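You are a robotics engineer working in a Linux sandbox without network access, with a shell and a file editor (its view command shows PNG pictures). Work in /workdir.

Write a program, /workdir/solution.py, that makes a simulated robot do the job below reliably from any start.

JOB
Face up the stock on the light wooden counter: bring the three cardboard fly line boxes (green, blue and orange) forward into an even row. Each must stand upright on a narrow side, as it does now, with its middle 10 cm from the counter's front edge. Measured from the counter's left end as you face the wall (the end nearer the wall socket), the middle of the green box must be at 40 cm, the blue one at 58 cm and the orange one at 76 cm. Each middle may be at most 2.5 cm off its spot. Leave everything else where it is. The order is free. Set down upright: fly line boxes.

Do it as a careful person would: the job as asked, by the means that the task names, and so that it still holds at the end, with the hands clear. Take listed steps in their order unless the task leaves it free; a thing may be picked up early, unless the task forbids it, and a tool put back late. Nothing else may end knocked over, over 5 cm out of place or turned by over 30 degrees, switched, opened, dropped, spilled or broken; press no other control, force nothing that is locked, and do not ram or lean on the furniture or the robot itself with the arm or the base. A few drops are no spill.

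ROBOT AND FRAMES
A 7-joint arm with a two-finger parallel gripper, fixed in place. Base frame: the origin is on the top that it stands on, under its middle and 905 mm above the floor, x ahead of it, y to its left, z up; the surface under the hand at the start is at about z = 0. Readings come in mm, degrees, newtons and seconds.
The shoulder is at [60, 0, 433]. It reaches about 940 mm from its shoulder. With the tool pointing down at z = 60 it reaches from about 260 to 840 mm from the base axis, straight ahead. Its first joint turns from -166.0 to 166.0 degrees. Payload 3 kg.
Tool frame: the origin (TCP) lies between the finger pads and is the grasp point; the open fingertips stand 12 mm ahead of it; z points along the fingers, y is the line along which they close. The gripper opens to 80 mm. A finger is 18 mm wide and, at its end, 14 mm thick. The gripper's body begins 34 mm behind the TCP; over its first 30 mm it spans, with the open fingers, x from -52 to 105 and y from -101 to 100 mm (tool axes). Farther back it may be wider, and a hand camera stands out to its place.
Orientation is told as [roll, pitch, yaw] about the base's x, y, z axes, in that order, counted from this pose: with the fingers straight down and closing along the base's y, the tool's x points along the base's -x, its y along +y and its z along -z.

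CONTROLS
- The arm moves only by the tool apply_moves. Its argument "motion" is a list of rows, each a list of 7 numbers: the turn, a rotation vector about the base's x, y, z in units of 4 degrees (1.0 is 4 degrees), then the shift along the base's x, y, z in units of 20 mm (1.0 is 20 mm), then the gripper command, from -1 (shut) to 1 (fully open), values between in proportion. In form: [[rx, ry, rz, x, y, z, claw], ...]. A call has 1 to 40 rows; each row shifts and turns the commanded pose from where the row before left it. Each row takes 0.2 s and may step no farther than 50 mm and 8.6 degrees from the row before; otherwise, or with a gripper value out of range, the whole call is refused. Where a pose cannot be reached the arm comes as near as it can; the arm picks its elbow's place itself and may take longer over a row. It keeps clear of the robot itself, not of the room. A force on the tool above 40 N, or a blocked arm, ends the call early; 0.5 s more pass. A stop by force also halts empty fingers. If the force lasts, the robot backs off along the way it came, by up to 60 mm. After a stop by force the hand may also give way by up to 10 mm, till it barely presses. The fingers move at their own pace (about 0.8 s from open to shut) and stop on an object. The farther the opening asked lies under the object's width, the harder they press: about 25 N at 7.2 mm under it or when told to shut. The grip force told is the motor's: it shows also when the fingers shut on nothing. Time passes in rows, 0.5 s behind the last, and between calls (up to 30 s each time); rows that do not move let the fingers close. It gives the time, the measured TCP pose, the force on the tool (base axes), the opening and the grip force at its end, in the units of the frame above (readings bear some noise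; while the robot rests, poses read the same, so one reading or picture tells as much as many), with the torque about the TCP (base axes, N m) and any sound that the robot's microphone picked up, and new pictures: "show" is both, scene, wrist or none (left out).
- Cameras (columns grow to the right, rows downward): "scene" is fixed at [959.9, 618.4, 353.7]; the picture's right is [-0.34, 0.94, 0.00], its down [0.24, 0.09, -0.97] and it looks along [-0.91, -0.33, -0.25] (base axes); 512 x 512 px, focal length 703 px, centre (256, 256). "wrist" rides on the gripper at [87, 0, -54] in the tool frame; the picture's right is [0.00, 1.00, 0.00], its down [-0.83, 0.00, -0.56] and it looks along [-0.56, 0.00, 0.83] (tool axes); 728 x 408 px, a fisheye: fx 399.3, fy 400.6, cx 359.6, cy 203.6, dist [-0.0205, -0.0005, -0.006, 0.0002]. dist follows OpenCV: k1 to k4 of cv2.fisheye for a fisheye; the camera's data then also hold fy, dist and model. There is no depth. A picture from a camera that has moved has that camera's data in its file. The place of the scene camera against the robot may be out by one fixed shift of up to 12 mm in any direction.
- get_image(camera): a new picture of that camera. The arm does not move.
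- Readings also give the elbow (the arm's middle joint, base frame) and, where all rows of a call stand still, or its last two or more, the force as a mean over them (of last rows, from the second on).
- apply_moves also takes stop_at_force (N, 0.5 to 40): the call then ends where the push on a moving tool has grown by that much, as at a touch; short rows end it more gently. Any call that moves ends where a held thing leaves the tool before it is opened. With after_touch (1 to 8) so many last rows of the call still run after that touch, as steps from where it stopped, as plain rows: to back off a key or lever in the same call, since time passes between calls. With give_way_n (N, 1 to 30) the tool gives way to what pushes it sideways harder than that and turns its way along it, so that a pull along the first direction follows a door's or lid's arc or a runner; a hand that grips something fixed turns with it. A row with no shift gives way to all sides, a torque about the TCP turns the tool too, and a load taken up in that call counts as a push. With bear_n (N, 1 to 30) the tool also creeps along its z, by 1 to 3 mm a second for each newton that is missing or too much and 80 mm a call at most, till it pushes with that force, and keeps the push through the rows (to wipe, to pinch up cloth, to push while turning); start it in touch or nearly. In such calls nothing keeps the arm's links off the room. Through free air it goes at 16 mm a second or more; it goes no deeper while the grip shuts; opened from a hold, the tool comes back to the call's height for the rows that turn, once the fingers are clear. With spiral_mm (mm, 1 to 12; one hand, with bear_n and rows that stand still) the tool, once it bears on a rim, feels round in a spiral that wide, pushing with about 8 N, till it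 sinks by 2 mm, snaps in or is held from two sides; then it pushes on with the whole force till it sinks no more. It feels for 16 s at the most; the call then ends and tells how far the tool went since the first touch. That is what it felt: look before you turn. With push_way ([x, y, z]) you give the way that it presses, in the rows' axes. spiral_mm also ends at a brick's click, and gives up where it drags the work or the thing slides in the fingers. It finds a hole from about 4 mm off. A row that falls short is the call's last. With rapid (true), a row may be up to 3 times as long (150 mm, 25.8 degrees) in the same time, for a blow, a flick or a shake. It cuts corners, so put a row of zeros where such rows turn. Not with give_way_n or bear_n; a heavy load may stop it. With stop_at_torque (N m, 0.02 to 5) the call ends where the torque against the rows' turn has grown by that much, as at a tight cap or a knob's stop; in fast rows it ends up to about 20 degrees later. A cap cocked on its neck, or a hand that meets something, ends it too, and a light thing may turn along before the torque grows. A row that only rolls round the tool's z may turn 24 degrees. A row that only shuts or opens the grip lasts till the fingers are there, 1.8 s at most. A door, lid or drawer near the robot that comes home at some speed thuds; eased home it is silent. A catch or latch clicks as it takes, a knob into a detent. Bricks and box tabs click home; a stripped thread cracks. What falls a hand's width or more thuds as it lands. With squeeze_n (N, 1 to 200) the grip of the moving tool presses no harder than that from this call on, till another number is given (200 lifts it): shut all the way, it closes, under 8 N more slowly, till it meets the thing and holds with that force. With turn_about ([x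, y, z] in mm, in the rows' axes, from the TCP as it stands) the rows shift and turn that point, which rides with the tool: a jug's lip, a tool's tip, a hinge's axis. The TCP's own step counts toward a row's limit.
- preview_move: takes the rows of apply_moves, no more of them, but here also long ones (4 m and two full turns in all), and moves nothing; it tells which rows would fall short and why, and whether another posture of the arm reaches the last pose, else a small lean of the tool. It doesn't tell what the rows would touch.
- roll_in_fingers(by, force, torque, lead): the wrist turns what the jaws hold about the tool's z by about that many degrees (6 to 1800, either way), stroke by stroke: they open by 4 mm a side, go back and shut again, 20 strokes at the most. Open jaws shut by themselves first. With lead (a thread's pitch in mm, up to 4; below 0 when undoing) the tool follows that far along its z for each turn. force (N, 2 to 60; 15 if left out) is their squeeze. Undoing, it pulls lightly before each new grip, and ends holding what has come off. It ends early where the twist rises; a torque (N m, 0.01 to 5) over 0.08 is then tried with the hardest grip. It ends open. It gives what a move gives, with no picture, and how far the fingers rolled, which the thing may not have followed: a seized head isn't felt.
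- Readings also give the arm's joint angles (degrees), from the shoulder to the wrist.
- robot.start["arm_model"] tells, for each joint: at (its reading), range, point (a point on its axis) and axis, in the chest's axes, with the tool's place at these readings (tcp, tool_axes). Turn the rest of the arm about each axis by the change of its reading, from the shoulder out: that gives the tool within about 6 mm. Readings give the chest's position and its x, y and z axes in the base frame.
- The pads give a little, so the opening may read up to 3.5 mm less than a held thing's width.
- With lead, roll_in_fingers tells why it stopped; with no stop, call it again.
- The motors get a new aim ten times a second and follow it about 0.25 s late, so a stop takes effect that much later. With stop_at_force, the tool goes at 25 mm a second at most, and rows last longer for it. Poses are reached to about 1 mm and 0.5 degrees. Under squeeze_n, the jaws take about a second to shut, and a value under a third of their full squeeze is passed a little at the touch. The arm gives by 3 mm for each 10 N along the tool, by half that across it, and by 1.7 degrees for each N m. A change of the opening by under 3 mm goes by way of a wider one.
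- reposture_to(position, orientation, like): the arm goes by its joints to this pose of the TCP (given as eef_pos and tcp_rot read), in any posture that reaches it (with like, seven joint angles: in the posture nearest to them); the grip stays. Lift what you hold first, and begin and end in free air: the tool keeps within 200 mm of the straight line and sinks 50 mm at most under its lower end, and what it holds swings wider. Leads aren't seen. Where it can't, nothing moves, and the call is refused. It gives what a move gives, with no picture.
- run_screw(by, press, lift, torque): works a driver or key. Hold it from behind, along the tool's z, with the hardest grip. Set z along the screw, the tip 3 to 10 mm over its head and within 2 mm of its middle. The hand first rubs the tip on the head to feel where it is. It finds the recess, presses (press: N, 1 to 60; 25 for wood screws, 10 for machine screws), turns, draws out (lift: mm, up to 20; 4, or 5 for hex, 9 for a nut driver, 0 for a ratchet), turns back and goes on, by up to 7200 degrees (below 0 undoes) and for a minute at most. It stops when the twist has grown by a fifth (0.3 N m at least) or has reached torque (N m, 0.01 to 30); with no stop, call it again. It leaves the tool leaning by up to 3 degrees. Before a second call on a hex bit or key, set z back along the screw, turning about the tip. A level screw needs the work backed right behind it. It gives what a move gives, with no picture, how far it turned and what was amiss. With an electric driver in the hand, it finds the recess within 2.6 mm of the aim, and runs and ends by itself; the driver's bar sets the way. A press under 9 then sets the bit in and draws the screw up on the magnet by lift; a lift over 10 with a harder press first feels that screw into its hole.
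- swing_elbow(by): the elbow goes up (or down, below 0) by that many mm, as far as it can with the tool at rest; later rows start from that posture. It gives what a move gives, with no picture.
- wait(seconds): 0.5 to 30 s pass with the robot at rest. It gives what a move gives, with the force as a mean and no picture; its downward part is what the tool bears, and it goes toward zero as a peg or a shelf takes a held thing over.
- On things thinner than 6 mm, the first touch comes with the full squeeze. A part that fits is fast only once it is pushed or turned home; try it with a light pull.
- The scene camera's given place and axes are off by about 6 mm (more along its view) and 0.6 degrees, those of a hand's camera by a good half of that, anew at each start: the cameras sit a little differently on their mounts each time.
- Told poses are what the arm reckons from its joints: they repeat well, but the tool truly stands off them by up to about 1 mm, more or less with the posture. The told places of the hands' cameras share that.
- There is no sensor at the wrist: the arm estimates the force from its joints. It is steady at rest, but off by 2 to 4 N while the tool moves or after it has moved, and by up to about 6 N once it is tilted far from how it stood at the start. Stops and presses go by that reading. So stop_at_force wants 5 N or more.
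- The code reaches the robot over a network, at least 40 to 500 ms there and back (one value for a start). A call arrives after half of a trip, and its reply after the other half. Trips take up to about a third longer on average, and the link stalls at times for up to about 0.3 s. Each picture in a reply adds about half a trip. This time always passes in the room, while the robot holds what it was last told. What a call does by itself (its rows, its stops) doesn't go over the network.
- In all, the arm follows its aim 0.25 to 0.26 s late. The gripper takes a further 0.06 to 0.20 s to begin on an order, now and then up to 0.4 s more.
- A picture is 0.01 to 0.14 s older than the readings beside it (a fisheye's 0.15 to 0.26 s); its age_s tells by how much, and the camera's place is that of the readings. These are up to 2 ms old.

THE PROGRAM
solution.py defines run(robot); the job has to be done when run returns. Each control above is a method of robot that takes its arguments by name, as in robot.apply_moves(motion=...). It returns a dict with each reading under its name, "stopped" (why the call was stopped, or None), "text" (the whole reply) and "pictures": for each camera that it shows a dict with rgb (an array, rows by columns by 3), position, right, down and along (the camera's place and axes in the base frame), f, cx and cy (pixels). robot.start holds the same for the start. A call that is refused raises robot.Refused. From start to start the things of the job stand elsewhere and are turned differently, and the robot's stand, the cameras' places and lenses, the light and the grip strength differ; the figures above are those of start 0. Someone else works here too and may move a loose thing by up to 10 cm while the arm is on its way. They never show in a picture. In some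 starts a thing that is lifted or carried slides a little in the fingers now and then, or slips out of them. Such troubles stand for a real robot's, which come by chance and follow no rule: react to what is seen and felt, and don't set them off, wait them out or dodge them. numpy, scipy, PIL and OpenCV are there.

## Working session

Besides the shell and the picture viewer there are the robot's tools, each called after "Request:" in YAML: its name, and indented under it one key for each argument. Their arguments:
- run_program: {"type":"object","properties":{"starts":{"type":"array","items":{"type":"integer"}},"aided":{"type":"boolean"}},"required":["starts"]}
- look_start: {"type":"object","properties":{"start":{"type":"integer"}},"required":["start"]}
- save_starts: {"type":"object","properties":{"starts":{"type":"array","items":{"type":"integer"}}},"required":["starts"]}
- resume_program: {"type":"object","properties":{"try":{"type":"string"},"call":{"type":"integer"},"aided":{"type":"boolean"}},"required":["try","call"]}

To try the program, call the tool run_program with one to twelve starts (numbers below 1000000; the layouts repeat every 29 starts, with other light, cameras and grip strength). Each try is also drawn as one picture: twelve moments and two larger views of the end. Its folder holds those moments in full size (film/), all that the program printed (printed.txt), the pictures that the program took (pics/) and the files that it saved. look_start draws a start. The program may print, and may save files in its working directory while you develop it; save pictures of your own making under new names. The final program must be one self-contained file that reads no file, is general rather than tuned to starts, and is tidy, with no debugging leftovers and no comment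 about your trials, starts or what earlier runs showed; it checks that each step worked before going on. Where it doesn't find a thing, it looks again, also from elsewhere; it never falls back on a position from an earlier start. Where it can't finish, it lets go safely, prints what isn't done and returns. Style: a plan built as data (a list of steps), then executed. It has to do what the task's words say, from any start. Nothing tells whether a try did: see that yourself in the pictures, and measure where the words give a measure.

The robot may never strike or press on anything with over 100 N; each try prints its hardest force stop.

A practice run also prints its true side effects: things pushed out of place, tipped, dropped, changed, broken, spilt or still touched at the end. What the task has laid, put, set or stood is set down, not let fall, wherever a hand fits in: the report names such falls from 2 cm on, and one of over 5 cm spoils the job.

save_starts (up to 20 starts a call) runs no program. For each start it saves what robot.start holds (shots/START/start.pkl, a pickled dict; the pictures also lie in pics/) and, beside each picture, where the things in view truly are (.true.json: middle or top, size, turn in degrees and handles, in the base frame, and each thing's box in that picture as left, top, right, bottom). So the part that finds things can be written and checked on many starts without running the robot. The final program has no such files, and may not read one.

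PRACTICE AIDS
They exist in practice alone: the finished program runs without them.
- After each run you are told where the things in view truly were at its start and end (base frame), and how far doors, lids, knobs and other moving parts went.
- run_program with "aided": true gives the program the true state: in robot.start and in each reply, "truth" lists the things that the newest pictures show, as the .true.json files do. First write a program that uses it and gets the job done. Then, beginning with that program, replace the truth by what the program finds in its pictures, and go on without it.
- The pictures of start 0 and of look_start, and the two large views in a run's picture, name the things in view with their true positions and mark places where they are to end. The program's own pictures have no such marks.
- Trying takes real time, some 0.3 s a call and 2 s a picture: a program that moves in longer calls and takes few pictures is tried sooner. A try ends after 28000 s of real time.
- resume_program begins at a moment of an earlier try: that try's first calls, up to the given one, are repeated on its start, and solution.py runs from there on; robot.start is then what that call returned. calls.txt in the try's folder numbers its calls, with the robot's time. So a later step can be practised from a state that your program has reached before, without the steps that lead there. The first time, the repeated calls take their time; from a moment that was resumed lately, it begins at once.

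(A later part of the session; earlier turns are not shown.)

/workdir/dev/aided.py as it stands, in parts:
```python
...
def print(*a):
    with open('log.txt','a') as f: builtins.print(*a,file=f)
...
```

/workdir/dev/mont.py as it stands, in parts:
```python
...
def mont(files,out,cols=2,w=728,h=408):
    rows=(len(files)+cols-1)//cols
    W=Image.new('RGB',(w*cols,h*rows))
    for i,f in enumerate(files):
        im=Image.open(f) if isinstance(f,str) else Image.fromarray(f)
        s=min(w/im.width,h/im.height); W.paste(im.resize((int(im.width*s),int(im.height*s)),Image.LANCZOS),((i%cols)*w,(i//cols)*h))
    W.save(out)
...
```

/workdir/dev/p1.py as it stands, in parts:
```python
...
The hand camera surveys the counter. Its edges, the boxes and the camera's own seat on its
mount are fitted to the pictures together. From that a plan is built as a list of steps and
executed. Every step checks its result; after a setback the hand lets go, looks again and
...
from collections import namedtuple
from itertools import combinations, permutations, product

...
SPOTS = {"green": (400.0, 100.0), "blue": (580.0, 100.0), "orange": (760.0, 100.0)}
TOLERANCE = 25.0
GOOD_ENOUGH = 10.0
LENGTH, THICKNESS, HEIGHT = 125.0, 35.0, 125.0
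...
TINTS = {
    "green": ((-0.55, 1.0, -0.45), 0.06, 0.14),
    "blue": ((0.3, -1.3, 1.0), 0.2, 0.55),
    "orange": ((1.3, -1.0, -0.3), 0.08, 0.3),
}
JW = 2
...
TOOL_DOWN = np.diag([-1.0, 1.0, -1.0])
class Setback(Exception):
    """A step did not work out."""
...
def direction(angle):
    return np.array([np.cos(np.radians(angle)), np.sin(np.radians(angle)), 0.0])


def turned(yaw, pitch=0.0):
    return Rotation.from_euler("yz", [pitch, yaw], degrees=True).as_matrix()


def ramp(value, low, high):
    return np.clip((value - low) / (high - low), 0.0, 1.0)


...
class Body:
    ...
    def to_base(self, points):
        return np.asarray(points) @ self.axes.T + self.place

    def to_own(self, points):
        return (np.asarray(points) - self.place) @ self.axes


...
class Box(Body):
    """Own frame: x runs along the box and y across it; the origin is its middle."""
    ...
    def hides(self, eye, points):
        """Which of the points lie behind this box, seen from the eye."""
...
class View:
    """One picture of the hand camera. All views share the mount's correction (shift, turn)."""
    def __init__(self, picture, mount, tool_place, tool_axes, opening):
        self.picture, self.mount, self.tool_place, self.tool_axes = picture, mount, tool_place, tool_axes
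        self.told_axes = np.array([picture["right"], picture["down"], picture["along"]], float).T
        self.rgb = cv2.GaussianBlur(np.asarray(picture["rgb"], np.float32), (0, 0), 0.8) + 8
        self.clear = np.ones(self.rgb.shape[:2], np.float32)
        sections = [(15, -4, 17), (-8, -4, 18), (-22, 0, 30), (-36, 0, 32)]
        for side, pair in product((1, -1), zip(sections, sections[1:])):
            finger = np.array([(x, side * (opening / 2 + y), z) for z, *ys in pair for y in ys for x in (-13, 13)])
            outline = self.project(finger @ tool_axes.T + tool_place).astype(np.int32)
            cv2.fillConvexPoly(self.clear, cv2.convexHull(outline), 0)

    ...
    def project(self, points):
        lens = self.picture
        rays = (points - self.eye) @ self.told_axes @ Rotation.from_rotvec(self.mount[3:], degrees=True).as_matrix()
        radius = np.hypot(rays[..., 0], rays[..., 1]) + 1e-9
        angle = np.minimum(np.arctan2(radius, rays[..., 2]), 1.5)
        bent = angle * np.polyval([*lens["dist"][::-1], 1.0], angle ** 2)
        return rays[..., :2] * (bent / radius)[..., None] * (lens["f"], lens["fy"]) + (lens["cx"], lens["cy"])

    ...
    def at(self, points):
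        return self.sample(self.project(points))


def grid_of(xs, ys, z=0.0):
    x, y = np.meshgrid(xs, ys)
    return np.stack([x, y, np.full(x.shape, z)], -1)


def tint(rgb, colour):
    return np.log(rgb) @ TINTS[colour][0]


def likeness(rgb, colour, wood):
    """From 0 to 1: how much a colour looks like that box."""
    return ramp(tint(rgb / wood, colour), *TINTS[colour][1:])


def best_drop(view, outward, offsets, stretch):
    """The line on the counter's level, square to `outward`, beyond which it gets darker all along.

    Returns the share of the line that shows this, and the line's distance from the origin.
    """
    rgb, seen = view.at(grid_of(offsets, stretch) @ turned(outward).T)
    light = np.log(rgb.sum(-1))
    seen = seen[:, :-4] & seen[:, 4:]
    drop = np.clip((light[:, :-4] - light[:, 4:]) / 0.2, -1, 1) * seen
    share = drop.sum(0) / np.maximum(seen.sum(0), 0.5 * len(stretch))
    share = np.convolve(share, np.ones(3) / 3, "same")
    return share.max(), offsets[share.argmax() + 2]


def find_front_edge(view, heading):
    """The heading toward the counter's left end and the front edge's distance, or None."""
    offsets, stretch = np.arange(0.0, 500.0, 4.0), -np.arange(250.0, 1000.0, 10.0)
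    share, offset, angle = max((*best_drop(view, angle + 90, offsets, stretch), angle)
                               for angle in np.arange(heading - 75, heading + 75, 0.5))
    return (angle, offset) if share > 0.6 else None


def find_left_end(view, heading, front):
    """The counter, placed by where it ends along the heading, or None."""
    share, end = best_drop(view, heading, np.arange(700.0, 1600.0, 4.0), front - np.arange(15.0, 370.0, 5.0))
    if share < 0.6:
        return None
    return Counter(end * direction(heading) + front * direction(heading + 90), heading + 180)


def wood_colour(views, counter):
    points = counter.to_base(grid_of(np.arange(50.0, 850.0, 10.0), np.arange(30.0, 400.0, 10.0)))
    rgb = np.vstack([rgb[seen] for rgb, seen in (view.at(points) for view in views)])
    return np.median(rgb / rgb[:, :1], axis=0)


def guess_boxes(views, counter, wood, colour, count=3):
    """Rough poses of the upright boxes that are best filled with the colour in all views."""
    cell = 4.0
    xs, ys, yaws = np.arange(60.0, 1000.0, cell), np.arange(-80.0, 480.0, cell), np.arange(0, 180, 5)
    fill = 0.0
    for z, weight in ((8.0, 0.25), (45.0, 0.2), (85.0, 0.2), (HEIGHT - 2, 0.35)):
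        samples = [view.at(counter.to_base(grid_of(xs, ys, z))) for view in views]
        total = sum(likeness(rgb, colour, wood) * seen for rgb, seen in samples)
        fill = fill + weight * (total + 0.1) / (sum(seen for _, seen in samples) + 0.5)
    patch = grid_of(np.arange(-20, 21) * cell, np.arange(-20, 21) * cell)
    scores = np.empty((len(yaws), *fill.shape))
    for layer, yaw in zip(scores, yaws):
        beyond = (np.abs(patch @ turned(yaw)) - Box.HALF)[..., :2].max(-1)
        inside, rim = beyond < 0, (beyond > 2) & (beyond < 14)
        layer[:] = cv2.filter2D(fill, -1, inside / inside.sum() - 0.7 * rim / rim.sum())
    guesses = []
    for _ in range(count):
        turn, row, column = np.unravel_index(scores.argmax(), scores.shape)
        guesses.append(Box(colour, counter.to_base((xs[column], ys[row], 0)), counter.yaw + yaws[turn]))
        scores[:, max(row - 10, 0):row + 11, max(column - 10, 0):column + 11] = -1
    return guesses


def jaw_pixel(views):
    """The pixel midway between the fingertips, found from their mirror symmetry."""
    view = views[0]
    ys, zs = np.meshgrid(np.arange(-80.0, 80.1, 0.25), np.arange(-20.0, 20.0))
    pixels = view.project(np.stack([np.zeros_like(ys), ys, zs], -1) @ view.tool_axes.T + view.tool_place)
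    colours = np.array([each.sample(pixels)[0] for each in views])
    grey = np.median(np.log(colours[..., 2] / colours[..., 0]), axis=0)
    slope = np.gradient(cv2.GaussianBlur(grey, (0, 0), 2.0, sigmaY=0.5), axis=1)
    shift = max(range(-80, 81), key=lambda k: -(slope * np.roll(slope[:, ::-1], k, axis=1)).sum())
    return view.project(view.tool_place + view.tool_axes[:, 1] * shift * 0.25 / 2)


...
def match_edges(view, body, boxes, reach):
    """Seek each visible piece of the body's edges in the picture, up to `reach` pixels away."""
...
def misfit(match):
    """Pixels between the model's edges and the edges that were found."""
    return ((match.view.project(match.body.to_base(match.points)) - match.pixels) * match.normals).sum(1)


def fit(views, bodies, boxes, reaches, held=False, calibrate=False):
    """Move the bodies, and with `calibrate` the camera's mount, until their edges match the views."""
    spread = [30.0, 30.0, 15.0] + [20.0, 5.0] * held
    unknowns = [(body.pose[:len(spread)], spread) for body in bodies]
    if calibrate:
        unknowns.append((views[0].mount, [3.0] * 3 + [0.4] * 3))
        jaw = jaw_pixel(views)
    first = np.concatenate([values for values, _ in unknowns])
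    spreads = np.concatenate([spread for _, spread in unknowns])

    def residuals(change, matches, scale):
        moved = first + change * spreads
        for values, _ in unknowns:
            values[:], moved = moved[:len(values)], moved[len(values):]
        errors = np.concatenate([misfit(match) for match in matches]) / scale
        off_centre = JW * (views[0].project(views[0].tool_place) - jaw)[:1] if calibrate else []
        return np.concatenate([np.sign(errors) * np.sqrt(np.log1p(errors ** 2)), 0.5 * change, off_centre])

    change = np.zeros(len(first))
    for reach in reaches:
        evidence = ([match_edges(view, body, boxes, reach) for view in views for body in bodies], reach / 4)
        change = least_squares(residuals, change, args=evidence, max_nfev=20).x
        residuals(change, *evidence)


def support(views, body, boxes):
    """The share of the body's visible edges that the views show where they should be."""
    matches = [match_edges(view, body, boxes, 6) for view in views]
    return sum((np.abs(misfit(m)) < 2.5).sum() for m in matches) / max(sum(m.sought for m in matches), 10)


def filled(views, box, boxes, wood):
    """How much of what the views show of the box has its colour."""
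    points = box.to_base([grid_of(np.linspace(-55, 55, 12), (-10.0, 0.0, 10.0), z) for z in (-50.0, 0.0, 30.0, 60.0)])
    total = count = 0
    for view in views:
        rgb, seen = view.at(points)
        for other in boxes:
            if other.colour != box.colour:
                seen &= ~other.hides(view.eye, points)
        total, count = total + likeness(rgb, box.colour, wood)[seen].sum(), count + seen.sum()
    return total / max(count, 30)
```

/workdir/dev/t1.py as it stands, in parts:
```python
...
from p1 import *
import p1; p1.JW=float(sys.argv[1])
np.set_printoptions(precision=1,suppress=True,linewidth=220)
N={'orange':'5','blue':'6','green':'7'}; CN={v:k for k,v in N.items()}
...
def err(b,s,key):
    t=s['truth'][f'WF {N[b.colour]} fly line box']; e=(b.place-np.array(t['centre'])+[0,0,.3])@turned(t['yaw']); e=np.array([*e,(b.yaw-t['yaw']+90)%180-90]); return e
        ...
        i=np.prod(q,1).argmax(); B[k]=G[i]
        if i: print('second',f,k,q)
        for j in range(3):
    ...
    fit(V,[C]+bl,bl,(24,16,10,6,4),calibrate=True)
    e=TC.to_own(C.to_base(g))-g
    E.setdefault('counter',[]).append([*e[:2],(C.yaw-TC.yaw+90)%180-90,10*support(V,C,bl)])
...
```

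```bash
cd /workdir; python3 - <<'E'
s=open('dev/p1.py').read()
a=s.index('def jaw_pixel('); b=s.index('Match = ')
s=s[:a]+s[b:]
s=s.replace("        jaw = jaw_pixel(views)\n","").replace("JW = 2\n","")
s=s.replace("""        off_centre = JW * (views[0].project(views[0].tool_place) - jaw)[:1] if calibrate else []
""","").replace(", off_centre])","])")
open('dev/p1.py','w').write(s)
s=open('dev/t1.py').read()
s=s.replace("\nimport p1; p1.JW=float(sys.argv[1])","")
s=s.replace("    e=TC.to_own(C.to_base(g))-g","    if sys.argv[1]=='1': fit(V+[mk(S[5])],[C]+bl,bl,(10,6,4),calibrate=True)\n    if sys.argv[1]=='2': fit(V+[mk(S[5]),mk(S[6])],[C]+bl,bl,(10,6,4),calibrate=True)\n    e=TC.to_own(C.to_base(g))-g")
s=s.replace("        if i: print","""        if np.abs(err(B[k],S[4],0)).max()>20:
            print('BAD',f,[C.to_own(b.place) for b in G],np.array(q)*10)
            from mont import mont; mont([np.uint8(255*likeness(v.rgb,k,wood)*v.clear) for v in V],'pics/m.png',3,480,270)
        if i: print""")
open('dev/t1.py','w').write(s)
E
python3 dev/t1.py 1 | grep -E "^(lat|second|BAD|heldb|hoverb|counter )"; python3 dev/t1.py 2 | grep -E "^(lat|second|heldb|hoverb|counter )"
```

```text
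BAD runs/005_start6/shots.pkl [array([ 47.3, -72.9,  62.5]), array([ 38.7, -13.5,  62.5]), array([ 87.4, 416.3,  62.5])] [[2.6 8.6]
counter        min [-1.1 -0.5 -0.1  9.9] mean [ 1.3  1.1  0.  10. ] max [ 3.9  3.5  0.2 10. ]
heldblue       min [-2.  -1.9 -3.6 -0.8  8.8 10. ] mean [ 1.2  0.2 -1.9 -0.1  9.6 10. ] max [ 2.7  2.3 -1.   0.6 10.  10. ]
hoverblue      min [-2.7 -1.4 -0.2 -0.2  9.6 10. ] mean [ 0.6  0.3 -0.2 -0.  10.  10. ] max [ 2.   2.6 -0.2  0.2 10.  10. ]
latblue        min [-1.2  0.1] mean [0.3 0.9] max [2.2 2.2]
latgreen       min [-1.6  0. ] mean [0.6 1. ] max [2.6 2.6]
latorange      min [-498.    0.] mean [-32.8  34.1] max [  2. 498.]
counter        min [-1.1 -0.5 -0.2  9.9] mean [ 1.3  1.1  0.  10. ] max [ 3.9  3.6  0.2 10. ]
heldblue       min [-1.7 -1.6 -3.8 -0.8  8.5 10. ] mean [ 1.2  0.1 -1.9 -0.1  9.5 10. ] max [ 2.6  2.5 -1.2  0.6 10.  10. ]
hoverblue      min [-2.4 -1.7 -0.2 -0.2  9.6 10. ] mean [ 0.6  0.2 -0.2 -0.  10.  10. ] max [ 1.9  2.7 -0.2  0.2 10.  10. ]
latblue        min [-1.4  0.1] mean [0.2 0.9] max [2.4 2.4]
latgreen       min [-1.8  0. ] mean [0.5 1.1] max [2.8 2.8]
latorange      min [-499.6    0.1] mean [-33.   34.2] max [  2.1 499.6]
```

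View /workdir/pics/m.png

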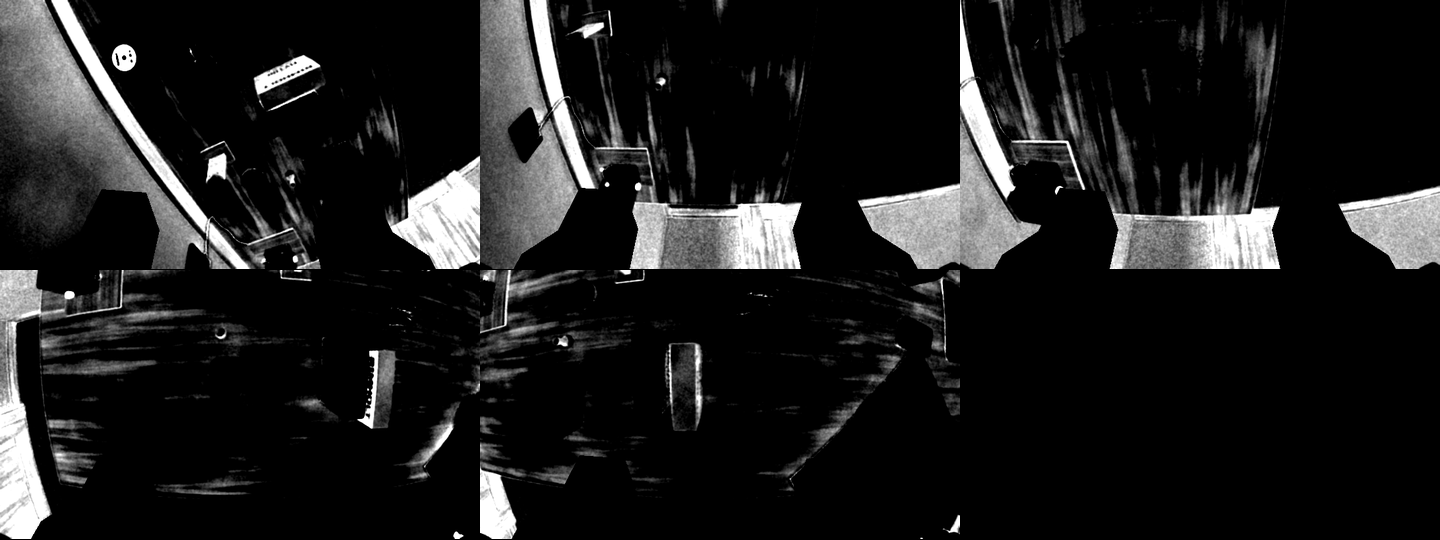

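```bash
cd /workdir; python3 - <<'E'
s=open('dev/p1.py').read()
a=s.index('def guess_boxes('); b=s.index('Match = ')
s=s[:a]+'''def colour_seen(views, points, colour, boxes, wood):
    """For each point: the summed likeness to the colour, and the number of views that show it."""
    total = count = 0
    for view in views:
        rgb, seen = view.at(points)
        for box in boxes:
            if box.colour != colour:
                seen &= ~box.hides(view.eye, points)
        total = total + ramp(tint(rgb / wood, colour), *TINTS[colour][1:]) * seen
        count = count + seen
    return total, count


def guess_boxes(views, counter, colour, boxes, wood):
    """Rough poses of the upright boxes that the views show best filled with the colour."""
    cell = 4.0
    xs, ys, yaws = np.arange(0.0, 1060.0, cell), np.arange(-80.0, 520.0, cell), np.arange(0, 180, 5)
    fill = 1.0
    for z, weight in ((8.0, 0.25), (45.0, 0.2), (85.0, 0.2), (HEIGHT - 2, 0.35)):
        total, count = colour_seen(views, counter.to_base(grid_of(xs, ys, z)), colour, boxes, wood)
        fill = fill * cv2.blur((total + 0.1) / (count + 0.5), (3, 3)) ** weight
    patch = grid_of(np.arange(-20, 21) * cell, np.arange(-20, 21) * cell)
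    scores = np.zeros((len(yaws), *fill.shape))
    for layer, yaw in zip(scores, yaws):
        beyond = (np.abs(patch @ turned(yaw)) - Box.HALF)[..., :2].max(-1)
        inside, rim = beyond < 0, (beyond > 2) & (beyond < 14)
        layer[20:-20, 20:-20] = cv2.filter2D(fill, -1, inside / inside.sum() - 0.8 * rim / rim.sum())[20:-20, 20:-20]
    for _ in range(4):
        turn, row, column = np.unravel_index(scores.argmax(), scores.shape)
        yield Box(colour, counter.to_base((xs[column], ys[row], 0)), counter.yaw + yaws[turn])
        scores[:, row - 10:row + 11, column - 10:column + 11] = 0


'''+s[b:]
a=s.index('def likeness('); b=s.index('def best_drop')
s=s[:a]+s[b:]
s=s[:s.index('def support(')]+'''def support(views, body, boxes):
    """The share of the body's visible edge pieces that lie where they should, and their number."""
    matches = [match_edges(view, body, boxes, 6) for view in views]
    sought = sum(match.sought for match in matches)
    return sum((np.abs(misfit(match)) < 2.5).sum() for match in matches) / max(sought, 1), sought


def filled(views, box, boxes, wood):
    """How much of what the views show of the box has its colour."""
    points = box.to_base([grid_of(np.linspace(-55, 55, 12), (-10.0, 0.0, 10.0), z) for z in (-50.0, 0.0, 30.0, 60.0)])
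    total, count = colour_seen(views, points, box.colour, boxes, wood)
    return total.sum() / max(count.sum(), 1)


def find_box(views, counter, colour, boxes, wood):
    """The upright box of that colour, or None."""
    for box in guess_boxes(views, counter, colour, boxes, wood):
        fit(views, [box], boxes, (16, 10, 6, 4))
        share, pieces = support(views, box, boxes)
        if share > 0.62 and pieces > 40 and filled(views, box, boxes, wood) > 0.45:
            return box
    return None
'''
s=s.replace("self.picture, self.mount, self.tool_place, self.tool_axes = picture, mount, tool_place, tool_axes","self.picture, self.mount = picture, mount")
s=s.replace("combinations, permutations, product","combinations, product")
s=s.replace('''UP = np''','''# The hand. For each depth of the grasp point under a box's top: a finger's thickness at that top.
FINGER_THICKNESS = {20.0: 26.0, 12.0: 20.0, 6.0: 14.5}
SQUEEZE = 14.0  # holds a box without crushing its card
LIFT = 15.0
HOVER = 205.0
ABOVE_TOP = HEIGHT + 22.0
BASE_AXIS = np.array([60.0, 0.0, 0.0])
NEAREST_HOVER = 335.0  # nearer to the base axis the elbow runs out of bend

UP = np''')
open('dev/p1.py','w').write(s)
E
cat > dev/p2.py <<'E'


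# ---------------------------------------------------------------- planning

Step = namedtuple("Step", "action args", defaults=[()])
Grip = namedtuple("Grip", "depth offset play")


def outline(half_x, half_y, offset=0.0):
    corners = np.array([(1, 1, 0), (-1, 1, 0), (-1, -1, 0), (1, -1, 0), (1, 1, 0)]) * (half_x, half_y, 0)
    return np.linspace(corners[:-1], corners[1:], 60).reshape(-1, 3) + (offset, 0, 0)


def wrapped(angle):
    """The angle, by half turns, within 90 degrees of zero."""
    return (angle + 90) % 180 - 90


def miss(counter, box):
    return np.linalg.norm(counter.to_own(box.place)[:2] - SPOTS[box.colour])


def finger_play(box, others, depth, offset):
    """The room on either side of a finger that stands midway between the box and its neighbour."""
    gap = 100.0
    for other in others:
        points = box.to_own(other.to_base(outline(*other.HALF[:2])))
        gap = np.min(np.abs(points[np.abs(points[:, 0] - offset) < 13, 1]) - THICKNESS / 2, initial=gap)
    return min((gap - FINGER_THICKNESS[depth]) / 2, 13.0)


def choose_grip(box, others):
    """A grip with room for the fingers, as deep and as near to the middle as may be, or None."""
    grips = [Grip(depth, offset, finger_play(box, others, depth, offset))
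             for depth in FINGER_THICKNESS for offset in np.linspace(-56, 56, 15)]
    return max((grip for grip in grips if grip.play > 1.5), default=None,
               key=lambda grip: 10 * min(grip.play, 5) + 0.3 * grip.depth - 0.45 * abs(grip.offset))


def clearance(poses, grip, others):
    """The least distance between the other boxes and a held box that moves through the poses."""
    shape = np.vstack([outline(*Box.HALF[:2]), outline(9, THICKNESS / 2 + FINGER_THICKNESS[grip.depth], grip.offset)])
    poses = np.array(poses)
    swept = np.vstack([shape @ turned(yaw).T + (x, y, 0)
                       for x, y, yaw in np.linspace(poses[:-1], poses[1:], 20).reshape(-1, 3)])
    return min([(np.abs(other.to_own(swept)) - other.HALF)[:, :2].max(1).min() for other in others], default=np.inf)


def choose_route(counter, box, grip, others):
    """How high to lift the box and the poses (x, y, yaw) to carry it through, or None.

    It comes straight forward, away from the small things at the back, and then goes along the
    front, just clear of the counter. Only where no such way is free does it go over the others.
    """
    def pose(x, y, yaw):
        return np.array([*counter.to_base((x, y, 0))[:2], yaw])

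    (x, y, _), (spot_x, spot_y) = counter.to_own(box.place), SPOTS[box.colour]
    square = box.yaw + wrapped(counter.yaw - 90 - box.yaw)
    start, goal = pose(x, y, box.yaw), pose(spot_x, spot_y, square)
    if clearance([goal, goal], grip, others) < 10:
        return None
    needed = min(10, clearance([start, start], grip, others) - 2)
    for lane, yaw in product((spot_y, spot_y - 25, spot_y - 50, spot_y + 50), (square, box.yaw)):
        poses = [start]
        for corner in (pose(x, lane, box.yaw), pose(spot_x, lane, yaw)):
            if min(np.linalg.norm(corner - poses[-1]), np.linalg.norm(corner - goal)) > 12:
                poses.append(corner)
        if clearance(poses + [goal], grip, others) >= needed:
            return min(LIFT, grip.depth + 3), poses[1:] + [goal]
    return HEIGHT + 2 * LIFT, [goal]


def make_plan(counter, boxes, failures):
    """The steps that bring to its spot every box that is not there yet, the easiest first."""
    boxes, plan = dict(boxes), []
    while True:
        moves = []
        for colour, box in boxes.items():
            others = [other for other in boxes.values() if other is not box]
            if miss(counter, box) > GOOD_ENOUGH or abs(wrapped(counter.yaw - 90 - box.yaw)) > 10:
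                grip = choose_grip(box, others)
                route = grip and choose_route(counter, box, grip, others)
                if route:
                    moves.append(((route[0] > LIFT, failures[colour], -grip.depth, abs(grip.offset)), colour, grip, route))
        if not moves:
            return plan
        _, colour, grip, (height, poses) = min(moves, key=lambda move: move[0])
        plan += [Step("approach", (colour,)), Step("grasp", (colour, grip)), Step("lift", (height,))]
        plan += [Step("carry", (pose, pose is poses[-1])) for pose in poses]
        plan += [Step("set_down"), Step("withdraw"), Step("confirm", (colour,))]
        boxes[colour] = Box(colour, poses[-1], poses[-1][2])


# ---------------------------------------------------------------- the arm

class Arm:
    def __init__(self, robot):
        self.robot, self.reading = robot, robot.start
        self.claw = 1.0
        self.mount = np.zeros(6)

    @property
    def place(self):
        return np.array(self.reading["eef_pos"], float)

    @property
    def turn(self):
        return Rotation.from_euler("xyz", self.reading["tcp_rot"], degrees=True).as_matrix()

    @property
    def yaw(self):
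        return self.reading["tcp_rot"][2]

    @property
    def holds_box(self):
        return abs(self.reading["width"] - THICKNESS) < 5

    def move(self, place, turn, pace=40.0, **options):
        """Go straight toward the pose, `pace` mm a row. Tells whether the hand got there."""
        for _ in range(4):
            shift = place - self.place
            twist = Rotation.from_matrix(turn @ self.turn.T).as_rotvec(degrees=True)
            count = 1 + int(max(np.linalg.norm(shift) / pace, np.linalg.norm(twist) / min(7.0, pace / 3)))
            rows = [[*(twist / count / 4), *(shift / count / 20), self.claw]] * min(count, 39)
            self.reading = self.robot.apply_moves(motion=rows + [[0.0] * 6 + [self.claw]], **options)
            if self.reading["stopped"]:
                return False
            if np.linalg.norm(place - self.place) < 3 and np.abs(turn - self.turn).max() < 0.03:
                return True
        return False

    def travel(self, place, yaw, lean=0.0):
        """Go to a pose in free air, by way of another posture if need be."""
        turn = turned(yaw, lean)
        if not self.move(place, turn) and not self.reading["stopped"]:
            bearing = np.degrees(np.arctan2(place[1], place[0] - BASE_AXIS[0]))
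            like = [bearing, 0, 0, 130, 0, 45, (bearing - yaw + 225) % 360 - 225]
            self.reading = self.robot.reposture_to(
                position=[*place[:2], max(place[2], 380.0)], like=like,
                orientation=list(Rotation.from_matrix(turn).as_euler("xyz", degrees=True)))
            self.move(place, turn)
        if np.linalg.norm(place - self.place) > 10:
            raise Setback(f"the hand did not get to {np.round(place)}")

    def open_to(self, width):
        self.claw = float(np.clip(width / 40 - 1, -1, 1))
        self.reading = self.robot.apply_moves(motion=[[0.0] * 6 + [self.claw]] * 2, squeeze_n=SQUEEZE)

    def look(self):
        picture = self.robot.get_image(camera="wrist")["pictures"]["wrist"]
        return View(picture, self.mount, self.place, self.turn @ TOOL_DOWN, self.reading["width"])


def hover_over(place):
    outward = (place - BASE_AXIS) * (1, 1, 0)
    return BASE_AXIS + outward * max(1.0, NEAREST_HOVER / np.linalg.norm(outward)) + HOVER * UP


# ---------------------------------------------------------------- the steps

Hold = namedtuple("Hold", "box grip level")


class Job:
    """What is known of the counter and the boxes, and the actions that steps can name."""

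    HEADINGS = (18, 45, 0, 70)
    # Where to look for boxes from: the place in the counter's frame, the turn and the lean.
    STATIONS = [((450, 250, 400), -90, 22), ((730, 250, 400), -90, 22), ((820, 220, 480), -180, 10),
                ((580, 160, 420), -90, 22), ((580, 320, 420), -90, 25), ((430, 150, 380), -90, 22),
                ((760, 130, 420), -90, 22)]

    def __init__(self, robot):
        self.arm = Arm(robot)
        self.counter = self.wood = self.hold = self.busy_with = None
        self.survey, self.boxes = [], {}
        self.failures = dict.fromkeys(SPOTS, 0)
        self.bumps = dict.fromkeys(SPOTS, 0)

    def execute(self, plan):
        for step in plan:
            getattr(self, step.action)(*step.args)

    def others(self, box):
        return [other for other in self.boxes.values() if other is not box]

    def look_from(self, counter, place, yaw, lean):
        self.arm.travel(counter.to_base(place), counter.yaw + yaw, lean)
        return self.arm.look()

    def track(self, view, box, held=False):
        """Refit a box to one picture. Gives how far it moved: infinite if gone, None if out of sight."""
        boxes, before = self.boxes.values(), box.place
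        if support([view], box, boxes)[1] < 10:
            return None
        fit([view], [box], boxes, (24, 12, 6, 4), held=held)
        if support([view], box, boxes)[0] < 0.5 or filled([view], box, boxes, self.wood) < 0.3:
            return np.inf
        return np.linalg.norm(box.place - before)

    def watch_others(self, view, box):
        for other in self.others(box):
            if support([view], other, self.boxes.values())[1] >= 20:
                if self.track(view, Box(other.colour, other.place, other.yaw)) > 10:
                    raise Setback(f"the {other.colour} box is no longer where it was")

    def sight(self, box):
        """Look at a box from above and correct its pose; it and the others must not have moved."""
        view = self.arm.look()
        moved = self.track(view, box)
        if moved is None or moved > 10:
            raise Setback(f"the {box.colour} box is not where it was expected")
        self.watch_others(view, box)

    def find_counter(self):
        if self.counter:
            return
        arm = self.arm
        arm.move(np.array([*arm.place[:2], max(arm.place[2], 380.0)]), arm.turn)
        for heading in self.HEADINGS:
            arm.travel(BASE_AXIS + 340 * direction(heading) + 500 * UP, heading, 8)
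            views = [arm.look()]
            edge = find_front_edge(views[0], heading)
            if not edge:
                continue
            along, front = edge
            arm.travel(560 * direction(along) + (front - 220) * direction(along + 90) + 500 * UP, along)
            views.append(arm.look())
            counter = find_left_end(views[1], along, front)
            if not counter:
                continue
            views.append(self.look_from(counter, (440, 140, 350), -180, 0))
            fit(views, [counter], [], (24, 12, 6, 4), calibrate=True)
            if min(support([view], counter, [])[0] for view in views[1:]) > 0.7:
                self.counter, self.wood, self.survey = counter, wood_colour(views, counter), views
                return
            arm.mount[:] = 0
        raise Setback("the counter's front edge and left end were not found")

    def find_boxes(self):
        """Find the boxes anew, from as many places as it takes."""
        survey, self.survey, self.busy_with = self.survey, [], None
        views, self.boxes = survey + [self.look_from(self.counter, *self.STATIONS[0])], {}
        for station in self.STATIONS[1:]:
            views.append(self.look_from(self.counter, *station))
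            for colour in [colour for colour in SPOTS if colour not in self.boxes]:
                box = find_box(views, self.counter, colour, self.boxes.values(), self.wood)
                if box:
                    self.boxes[colour] = box
            boxes = list(self.boxes.values())
            if survey:
                fit(views, [self.counter] + boxes, boxes, (10, 6, 4), calibrate=True)
            if len(boxes) == len(SPOTS):
                break
            views, survey = views[-2:], []
        for box in self.boxes.values():
            box.pose[2] = self.counter.yaw - 90 + wrapped(box.yaw - self.counter.yaw + 90)

    def approach(self, colour):
        box, self.busy_with = self.boxes[colour], colour
        self.arm.travel(hover_over(box.place), box.yaw)
        self.sight(box)

    def grasp(self, colour, grip):
        arm, box = self.arm, self.boxes[colour]
        aside = (0.0, 2.5, -2.5)[self.bumps[colour] % 3]

        def point(z):
            return box.to_base((grip.offset, aside, z - HEIGHT / 2))

        arm.open_to(THICKNESS + 2 * grip.play)
        if not arm.move(point(ABOVE_TOP), turned(box.yaw), pace=20):
            raise Setback(f"the hand did not get over the {colour} box")
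        self.sight(box)
        arm.move(point(ABOVE_TOP - 5), turned(box.yaw), pace=5)
        if not arm.move(point(HEIGHT - grip.depth), turned(box.yaw), pace=5, stop_at_force=8):
            self.bumps[colour] += 1
            raise Setback(f"the fingers did not get down beside the {colour} box")
        arm.open_to(0)
        self.hold = Hold(box, grip, arm.place[2])
        if not arm.holds_box:
            raise Setback(f"the fingers did not close on the {colour} box")
        self.track(arm.look(), box, held=True)

    def shift_held(self, place, yaw, pace):
        """Move the hand, and with it the held box."""
        arm, box = self.arm, self.hold.box
        in_hand = (box.place - arm.place) @ arm.turn
        arrived = arm.move(place, turned(yaw), pace)
        box.pose[[0, 1, 3]], box.pose[2] = arm.place + arm.turn @ in_hand, yaw
        if not arm.holds_box:
            raise Setback(f"the {box.colour} box slipped out of the fingers")
        if not arrived:
            raise Setback(f"the hand was held up with the {box.colour} box")

    def lift(self, height):
        self.shift_held(self.arm.place + height * UP, self.hold.box.yaw, pace=8)

    def carry(self, pose, last):
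        box, grip, _ = self.hold
        place = np.array([*pose[:2], self.arm.place[2]]) + grip.offset * direction(pose[2])
        self.shift_held(place, pose[2], pace=16)
        if not last:
            view = self.arm.look()
            self.watch_others(view, box)
            if (self.track(view, box, held=True) or 0) > 6:
                raise Setback(f"the {box.colour} box slid in the fingers")

    def set_down(self):
        """Lower what is held until the counter bears it, and open the fingers."""
        arm = self.arm
        if self.hold and arm.reading["width"] > 10:
            box, grip, level = self.hold
            place, turn = np.array([*arm.place[:2], level - 4]), turned(arm.yaw)
            for force in (6, 8):
                arm.move(place, turn, pace=3, stop_at_force=force)
                if arm.place[2] < level + 3:
                    break
            box.pose[3:] = HEIGHT / 2, 0
            arm.open_to(THICKNESS + 2 * max(finger_play(box, self.others(box), grip.depth, grip.offset), 3))
        self.hold = None

    def withdraw(self):
        """Rise straight out from among the boxes, then open the hand."""
        arm = self.arm
        if arm.place[2] < ABOVE_TOP:
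            arm.move(np.array([*arm.place[:2], ABOVE_TOP + 3]), arm.turn, pace=12)
        if arm.place[2] < HOVER - 5:
            arm.move(hover_over(arm.place), arm.turn, pace=20)
        if arm.place[2] < ABOVE_TOP:
            raise Setback("the hand did not come clear of the boxes")
        arm.claw = 1.0

    def confirm(self, colour):
        self.sight(self.boxes[colour])
        if miss(self.counter, self.boxes[colour]) > GOOD_ENOUGH:
            raise Setback(f"the {colour} box stands off its spot")

    def report(self):
        for colour in SPOTS:
            if colour not in self.boxes:
                print(f"Not done: the {colour} box was not found standing on the counter.")
                continue
            off = miss(self.counter, self.boxes[colour])
            print(f"{'Done' if off <= TOLERANCE else 'Not done'}: the {colour} box stands {off:.0f} mm from its spot.")


TAKE_STOCK = [Step("set_down"), Step("withdraw"), Step("find_counter"), Step("find_boxes")]
ROUNDS = 12


def run(robot):
    job = Job(robot)
    for rounds_left in range(ROUNDS, -1, -1):
        try:
            job.execute(TAKE_STOCK)
            plan = make_plan(job.counter, job.boxes, job.failures)
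            if not plan or not rounds_left:
                break
            job.execute(plan)
        except (Setback, robot.Refused) as trouble:
            print(f"Setback: {trouble}.")
            if job.busy_with:
                job.failures[job.busy_with] += 1
    job.report()
E
cat > dev/dbg.py <<'E'


# ---- development logging
import pickle
_shots=[]
def _log(*a):
    with open('log.txt','a') as f: print(*a,file=f)
_ex=Job.execute
def _execute(self,plan):
    for st in plan:
        try: _ex(self,[st])
        except Exception as e:
            _log('  !!',repr(e),self.arm.reading['stopped']); raise
        finally:
            r=self.arm.reading; _log(st.action,[np.round(a,1).tolist() if not isinstance(a,(str,bool)) else a for a in st.args],r['t'],r['eef_pos'],r['width'],np.round(r['joint angles']).astype(int).tolist())
            if st.action=='find_boxes': _log('   ',{k:np.round(b.pose[:3],1).tolist() for k,b in self.boxes.items()},np.round(self.counter.pose[:3],1),np.round(self.arm.mount,1))
Job.execute=_execute
_lk=Arm.look
def _look(self):
    v=_lk(self); _shots.append(dict(pic=v.picture,pos=self.reading['eef_pos'],rot=self.reading['tcp_rot'],width=self.reading['width'],t=self.reading['t'],mount=self.mount.copy())); return v
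Arm.look=_look
_tr=Job.track
def _track(self,view,box,held=False):
    m=_tr(self,view,box,held); b=self.boxes.values(); _log('     track',len(_shots)-1,box.colour,'held' if held else 'own' if box in b else 'other',m if m is None else round(m,1),np.round(support([view],box,b),2),round(filled([view],box,b,self.wood),2)); return m
Job.track=_track
_fb=find_box
def find_box(views,counter,colour,boxes,wood):
    b=_fb(views,counter,colour,boxes,wood); _log('     find',colour,len(views),b and (np.round(support(views,b,boxes),2).tolist(),round(float(filled(views,b,boxes,wood)),2))); return b
_run=run
def run(robot):
    try: _run(robot)
    finally: pickle.dump(_shots,open('shots.pkl','wb'))
E
cat dev/p1.py dev/p2.py dev/dbg.py > solution.py; python3 -c "import solution"
```

```text
(no output)
```

Request:
run_program:
  starts: [6,14,21,3]

```text
start 6: the program ran to its end; ended at 165 s after 116 calls; force stops 0; side effects: none; picture: runs/008_start6/film.png
truly, at the start (base frame, mm): WF 5 fly line box middle [395.0, 218.0, 63.0], turned 135.0 degrees; rigging counter top [361.0, 134.0, 0.0], turned 135.0 degrees; WF 6 fly line box middle [448.0, 243.0, 63.0], turned 135.0 degrees; WF 7 fly line box middle [554.0, 412.0, 63.0], turned 135.0 degrees; streamer fly middle [396.0, 107.0, 5.0], turned -119.0 degrees
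truly, at the end (base frame, mm): WF 5 fly line box middle [232.0, 272.0, 63.0], turned 135.0 degrees; rigging counter top [361.0, 134.0, 0.0], turned 135.0 degrees; WF 6 fly line box middle [360.0, 401.0, 63.0], turned 135.0 degrees; WF 7 fly line box middle [486.0, 529.0, 63.0], turned 136.0 degrees; streamer fly middle [396.0, 107.0, 5.0], turned -119.0 degrees; streamer fly middle [407.0, 68.0, 5.0], turned -131.0 degrees; streamer fly middle [418.0, 29.0, 5.0], turned -143.0 degrees; streamer fly middle [429.0, -10.0, 5.0], turned -155.0 degrees
truly, parts that move: first chuck thumbscrew turns from 0 (shut) to 3600 (open) degrees: 0 at the start, 0 to 0 on the way, 0 at the end; third chuck thumbscrew turns from 0 (shut) to 3600 (open) degrees: -0 at the start, -0 to -0 on the way, -0 at the end; third thumbscrew shank slides from 0 (shut) to 10 (open) mm: -0 at the start, -0 to -0 on the way, -0 at the end; turner chuck turns from 0 (shut) to 360 (open) degrees: 0 at the start, 0 to 0 on the way, 0 at the end; second chuck thumbscrew turns from 0 (shut) to 3600 (open) degrees: -0 at the start, -0 to -0 on the way, -0 at the end; rod turner switch slides from 0 (shut) to 16 (open) mm: -0 at the start, -0 to -0 on the way, -0 at the end
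Setback: the green box slid in the fingers.
Setback: the orange box is not where it was expected.
Done: the green box stands 2 mm from its spot.
Done: the blue box stands 1 mm from its spot.
Done: the orange box stands 4 mm from its spot.

start 14: the program ran to its end; ended at 124 s after 89 calls; force stops 0; side effects: none; picture: runs/008_start14/film.png
truly, at the start (base frame, mm): WF 5 fly line box middle [358.0, -97.0, 63.0], turned 90.0 degrees; rigging counter top [350.0, -160.0, 0.0], turned 90.0 degrees; WF 6 fly line box middle [638.0, -142.0, 63.0], turned 90.0 degrees; WF 7 fly line box middle [771.0, -17.0, 63.0], turned 90.0 degrees; streamer fly middle [374.0, -204.0, 5.0], turned -164.0 degrees; felt dauber middle [712.0, -210.0, 27.0], turned 90.0 degrees; streamer fly middle [354.0, -240.0, 5.0], turned -176.0 degrees; ferrule wax tin middle [672.0, -300.0, 8.0], turned -180.0 degrees; notched rod rest middle [572.0, -350.0, 58.0], turned 90.0 degrees; streamer fly middle [334.0, -275.0, 5.0], turned 172.0 degrees; streamer fly middle [314.0, -311.0, 5.0], turned 160.0 degrees
truly, at the end (base frame, mm): WF 5 fly line box middle [360.0, 28.0, 63.0], turned 90.0 degrees; rigging counter top [350.0, -160.0, 0.0], turned 90.0 degrees; WF 6 fly line box middle [540.0, 31.0, 63.0], turned 90.0 degrees; WF 7 fly line box middle [719.0, 32.0, 63.0], turned 90.0 degrees; streamer fly middle [374.0, -204.0, 5.0], turned -164.0 degrees; streamer fly middle [354.0, -240.0, 5.0], turned -176.0 degrees; streamer fly middle [334.0, -275.0, 5.0], turned 172.0 degrees; streamer fly middle [314.0, -311.0, 5.0], turned 160.0 degrees
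truly, parts that move: first chuck thumbscrew turns from 0 (shut) to 3600 (open) degrees: 0 at the start, 0 to 0 on the way, 0 at the end; turner chuck turns from 0 (shut) to 360 (open) degrees: 0 at the start, 0 to 0 on the way, 0 at the end; third chuck thumbscrew turns from 0 (shut) to 3600 (open) degrees: -0 at the start, -0 to -0 on the way, -0 at the end; third thumbscrew shank slides from 0 (shut) to 10 (open) mm: -0 at the start, -0 to -0 on the way, -0 at the end; rod turner switch slides from 0 (shut) to 16 (open) mm: -0 at the start, -0 to -0 on the way, -0 at the end; second chuck thumbscrew turns from 0 (shut) to 3600 (open) degrees: -0 at the start, -0 to -0 on the way, -0 at the end
Done: the green box stands 4 mm from its spot.
Done: the blue box stands 3 mm from its spot.
Done: the orange box stands 3 mm from its spot.

start 21: the program ran to its end; ended at 107 s after 71 calls; force stops 0; side effects: none; picture: runs/008_start21/film.png
truly, at the start (base frame, mm): WF 5 fly line box middle [292.0, 139.0, 63.0], turned 135.0 degrees; rigging counter top [361.0, 134.0, 0.0], turned 135.0 degrees; WF 6 fly line box middle [433.0, 230.0, 63.0], turned 135.0 degrees; WF 7 fly line box middle [551.0, 504.0, 63.0], turned 135.0 degrees; notched rod rest middle [603.0, 108.0, 58.0], turned 135.0 degrees; tippet spool middle [577.0, 0.0, 6.0], turned -104.0 degrees; tippet spool middle [527.0, -56.0, 6.0], turned -121.0 degrees; tippet spool middle [477.0, -112.0, 6.0], turned -138.0 degrees; streamer fly middle [382.0, -7.0, 5.0], turned -143.0 degrees; streamer fly middle [371.0, 32.0, 5.0], turned -131.0 degrees; streamer fly middle [393.0, -47.0, 5.0], turned -155.0 degrees; streamer fly middle [360.0, 71.0, 5.0], turned -119.0 degrees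; ferrule wax tin middle [639.0, 214.0, 8.0], turned -135.0 degrees; tippet spool middle [426.0, -168.0, 6.0], turned -155.0 degrees; rod turner plug middle [861.0, 171.0, 175.0], turned -135.0 degrees; felt dauber middle [603.0, 306.0, 27.0], turned 135.0 degrees
truly, at the end (base frame, mm): WF 5 fly line box middle [236.0, 275.0, 63.0], turned 135.0 degrees; rigging counter top [361.0, 134.0, 0.0], turned 135.0 degrees; WF 6 fly line box middle [362.0, 402.0, 63.0], turned 135.0 degrees; WF 7 fly line box middle [490.0, 530.0, 63.0], turned 135.0 degrees; streamer fly middle [360.0, 71.0, 5.0], turned -119.0 degrees; streamer fly middle [371.0, 32.0, 5.0], turned -131.0 degrees; streamer fly middle [382.0, -7.0, 5.0], turned -143.0 degrees; notched rod rest middle [603.0, 108.0, 58.0], turned 135.0 degrees
truly, parts that move: first chuck thumbscrew turns from 0 (shut) to 3600 (open) degrees: 0 at the start, 0 to 0 on the way, 0 at the end; third chuck thumbscrew turns from 0 (shut) to 3600 (open) degrees: -0 at the start, -0 to -0 on the way, -0 at the end; turner chuck turns from 0 (shut) to 360 (open) degrees: 0 at the start, 0 to 0 on the way, 0 at the end; spray bottle trigger turns from 0 (shut) to 20 (open) degrees: -0 at the start, -0 to -0 on the way, -0 at the end
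Done: the green box stands 2 mm from its spot.
Done: the blue box stands 1 mm from its spot.
Done: the orange box stands 1 mm from its spot.

start 3: the program ran to its end; ended at 100 s after 69 calls; force stops 0; side effects: none; picture: runs/008_start3/film.png
truly, at the start (base frame, mm): WF 5 fly line box middle [334.0, 192.0, 63.0], turned 135.0 degrees; rigging counter top [396.0, 170.0, 0.0], turned 135.0 degrees; WF 6 fly line box middle [549.0, 310.0, 63.0], turned 135.0 degrees; WF 7 fly line box middle [499.0, 577.0, 63.0], turned 135.0 degrees; tippet spool middle [583.0, 0.0, 6.0], turned -121.0 degrees; tippet spool middle [633.0, 56.0, 6.0], turned -104.0 degrees; tippet spool middle [532.0, -56.0, 6.0], turned -138.0 degrees; notched rod rest middle [659.0, 164.0, 58.0], turned 135.0 degrees; streamer fly middle [449.0, 9.0, 5.0], turned -155.0 degrees; streamer fly middle [438.0, 49.0, 5.0], turned -143.0 degrees; streamer fly middle [427.0, 88.0, 5.0], turned -131.0 degrees; streamer fly middle [416.0, 127.0, 5.0], turned -119.0 degrees; tippet spool middle [482.0, -112.0, 6.0], turned -155.0 degrees; ferrule wax tin middle [694.0, 270.0, 8.0], turned -135.0 degrees; rod turner plug middle [897.0, 206.0, 175.0], turned -135.0 degrees; felt dauber middle [659.0, 362.0, 27.0], turned 135.0 degrees
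truly, at the end (base frame, mm): WF 5 fly line box middle [269.0, 310.0, 63.0], turned 135.0 degrees; rigging counter top [396.0, 170.0, 0.0], turned 135.0 degrees; WF 6 fly line box middle [398.0, 438.0, 63.0], turned 135.0 degrees; WF 7 fly line box middle [525.0, 565.0, 63.0], turned 135.0 degrees; streamer fly middle [416.0, 127.0, 5.0], turned -119.0 degrees; streamer fly middle [427.0, 88.0, 5.0], turned -131.0 degrees; streamer fly middle [438.0, 49.0, 5.0], turned -143.0 degrees
truly, parts that move: spray bottle trigger turns from 0 (shut) to 20 (open) degrees: -0 at the start, -0 to -0 on the way, -0 at the end; first chuck thumbscrew turns from 0 (shut) to 3600 (open) degrees: 0 at the start, 0 to 0 on the way, 0 at the end; third chuck thumbscrew turns from 0 (shut) to 3600 (open) degrees: -0 at the start, -0 to -0 on the way, -0 at the end; turner chuck turns from 0 (shut) to 360 (open) degrees: 0 at the start, 0 to 0 on the way, 0 at the end
Done: the green box stands 3 mm from its spot.
Done: the blue box stands 3 mm from its spot.
Done: the orange box stands 1 mm from its spot.
```

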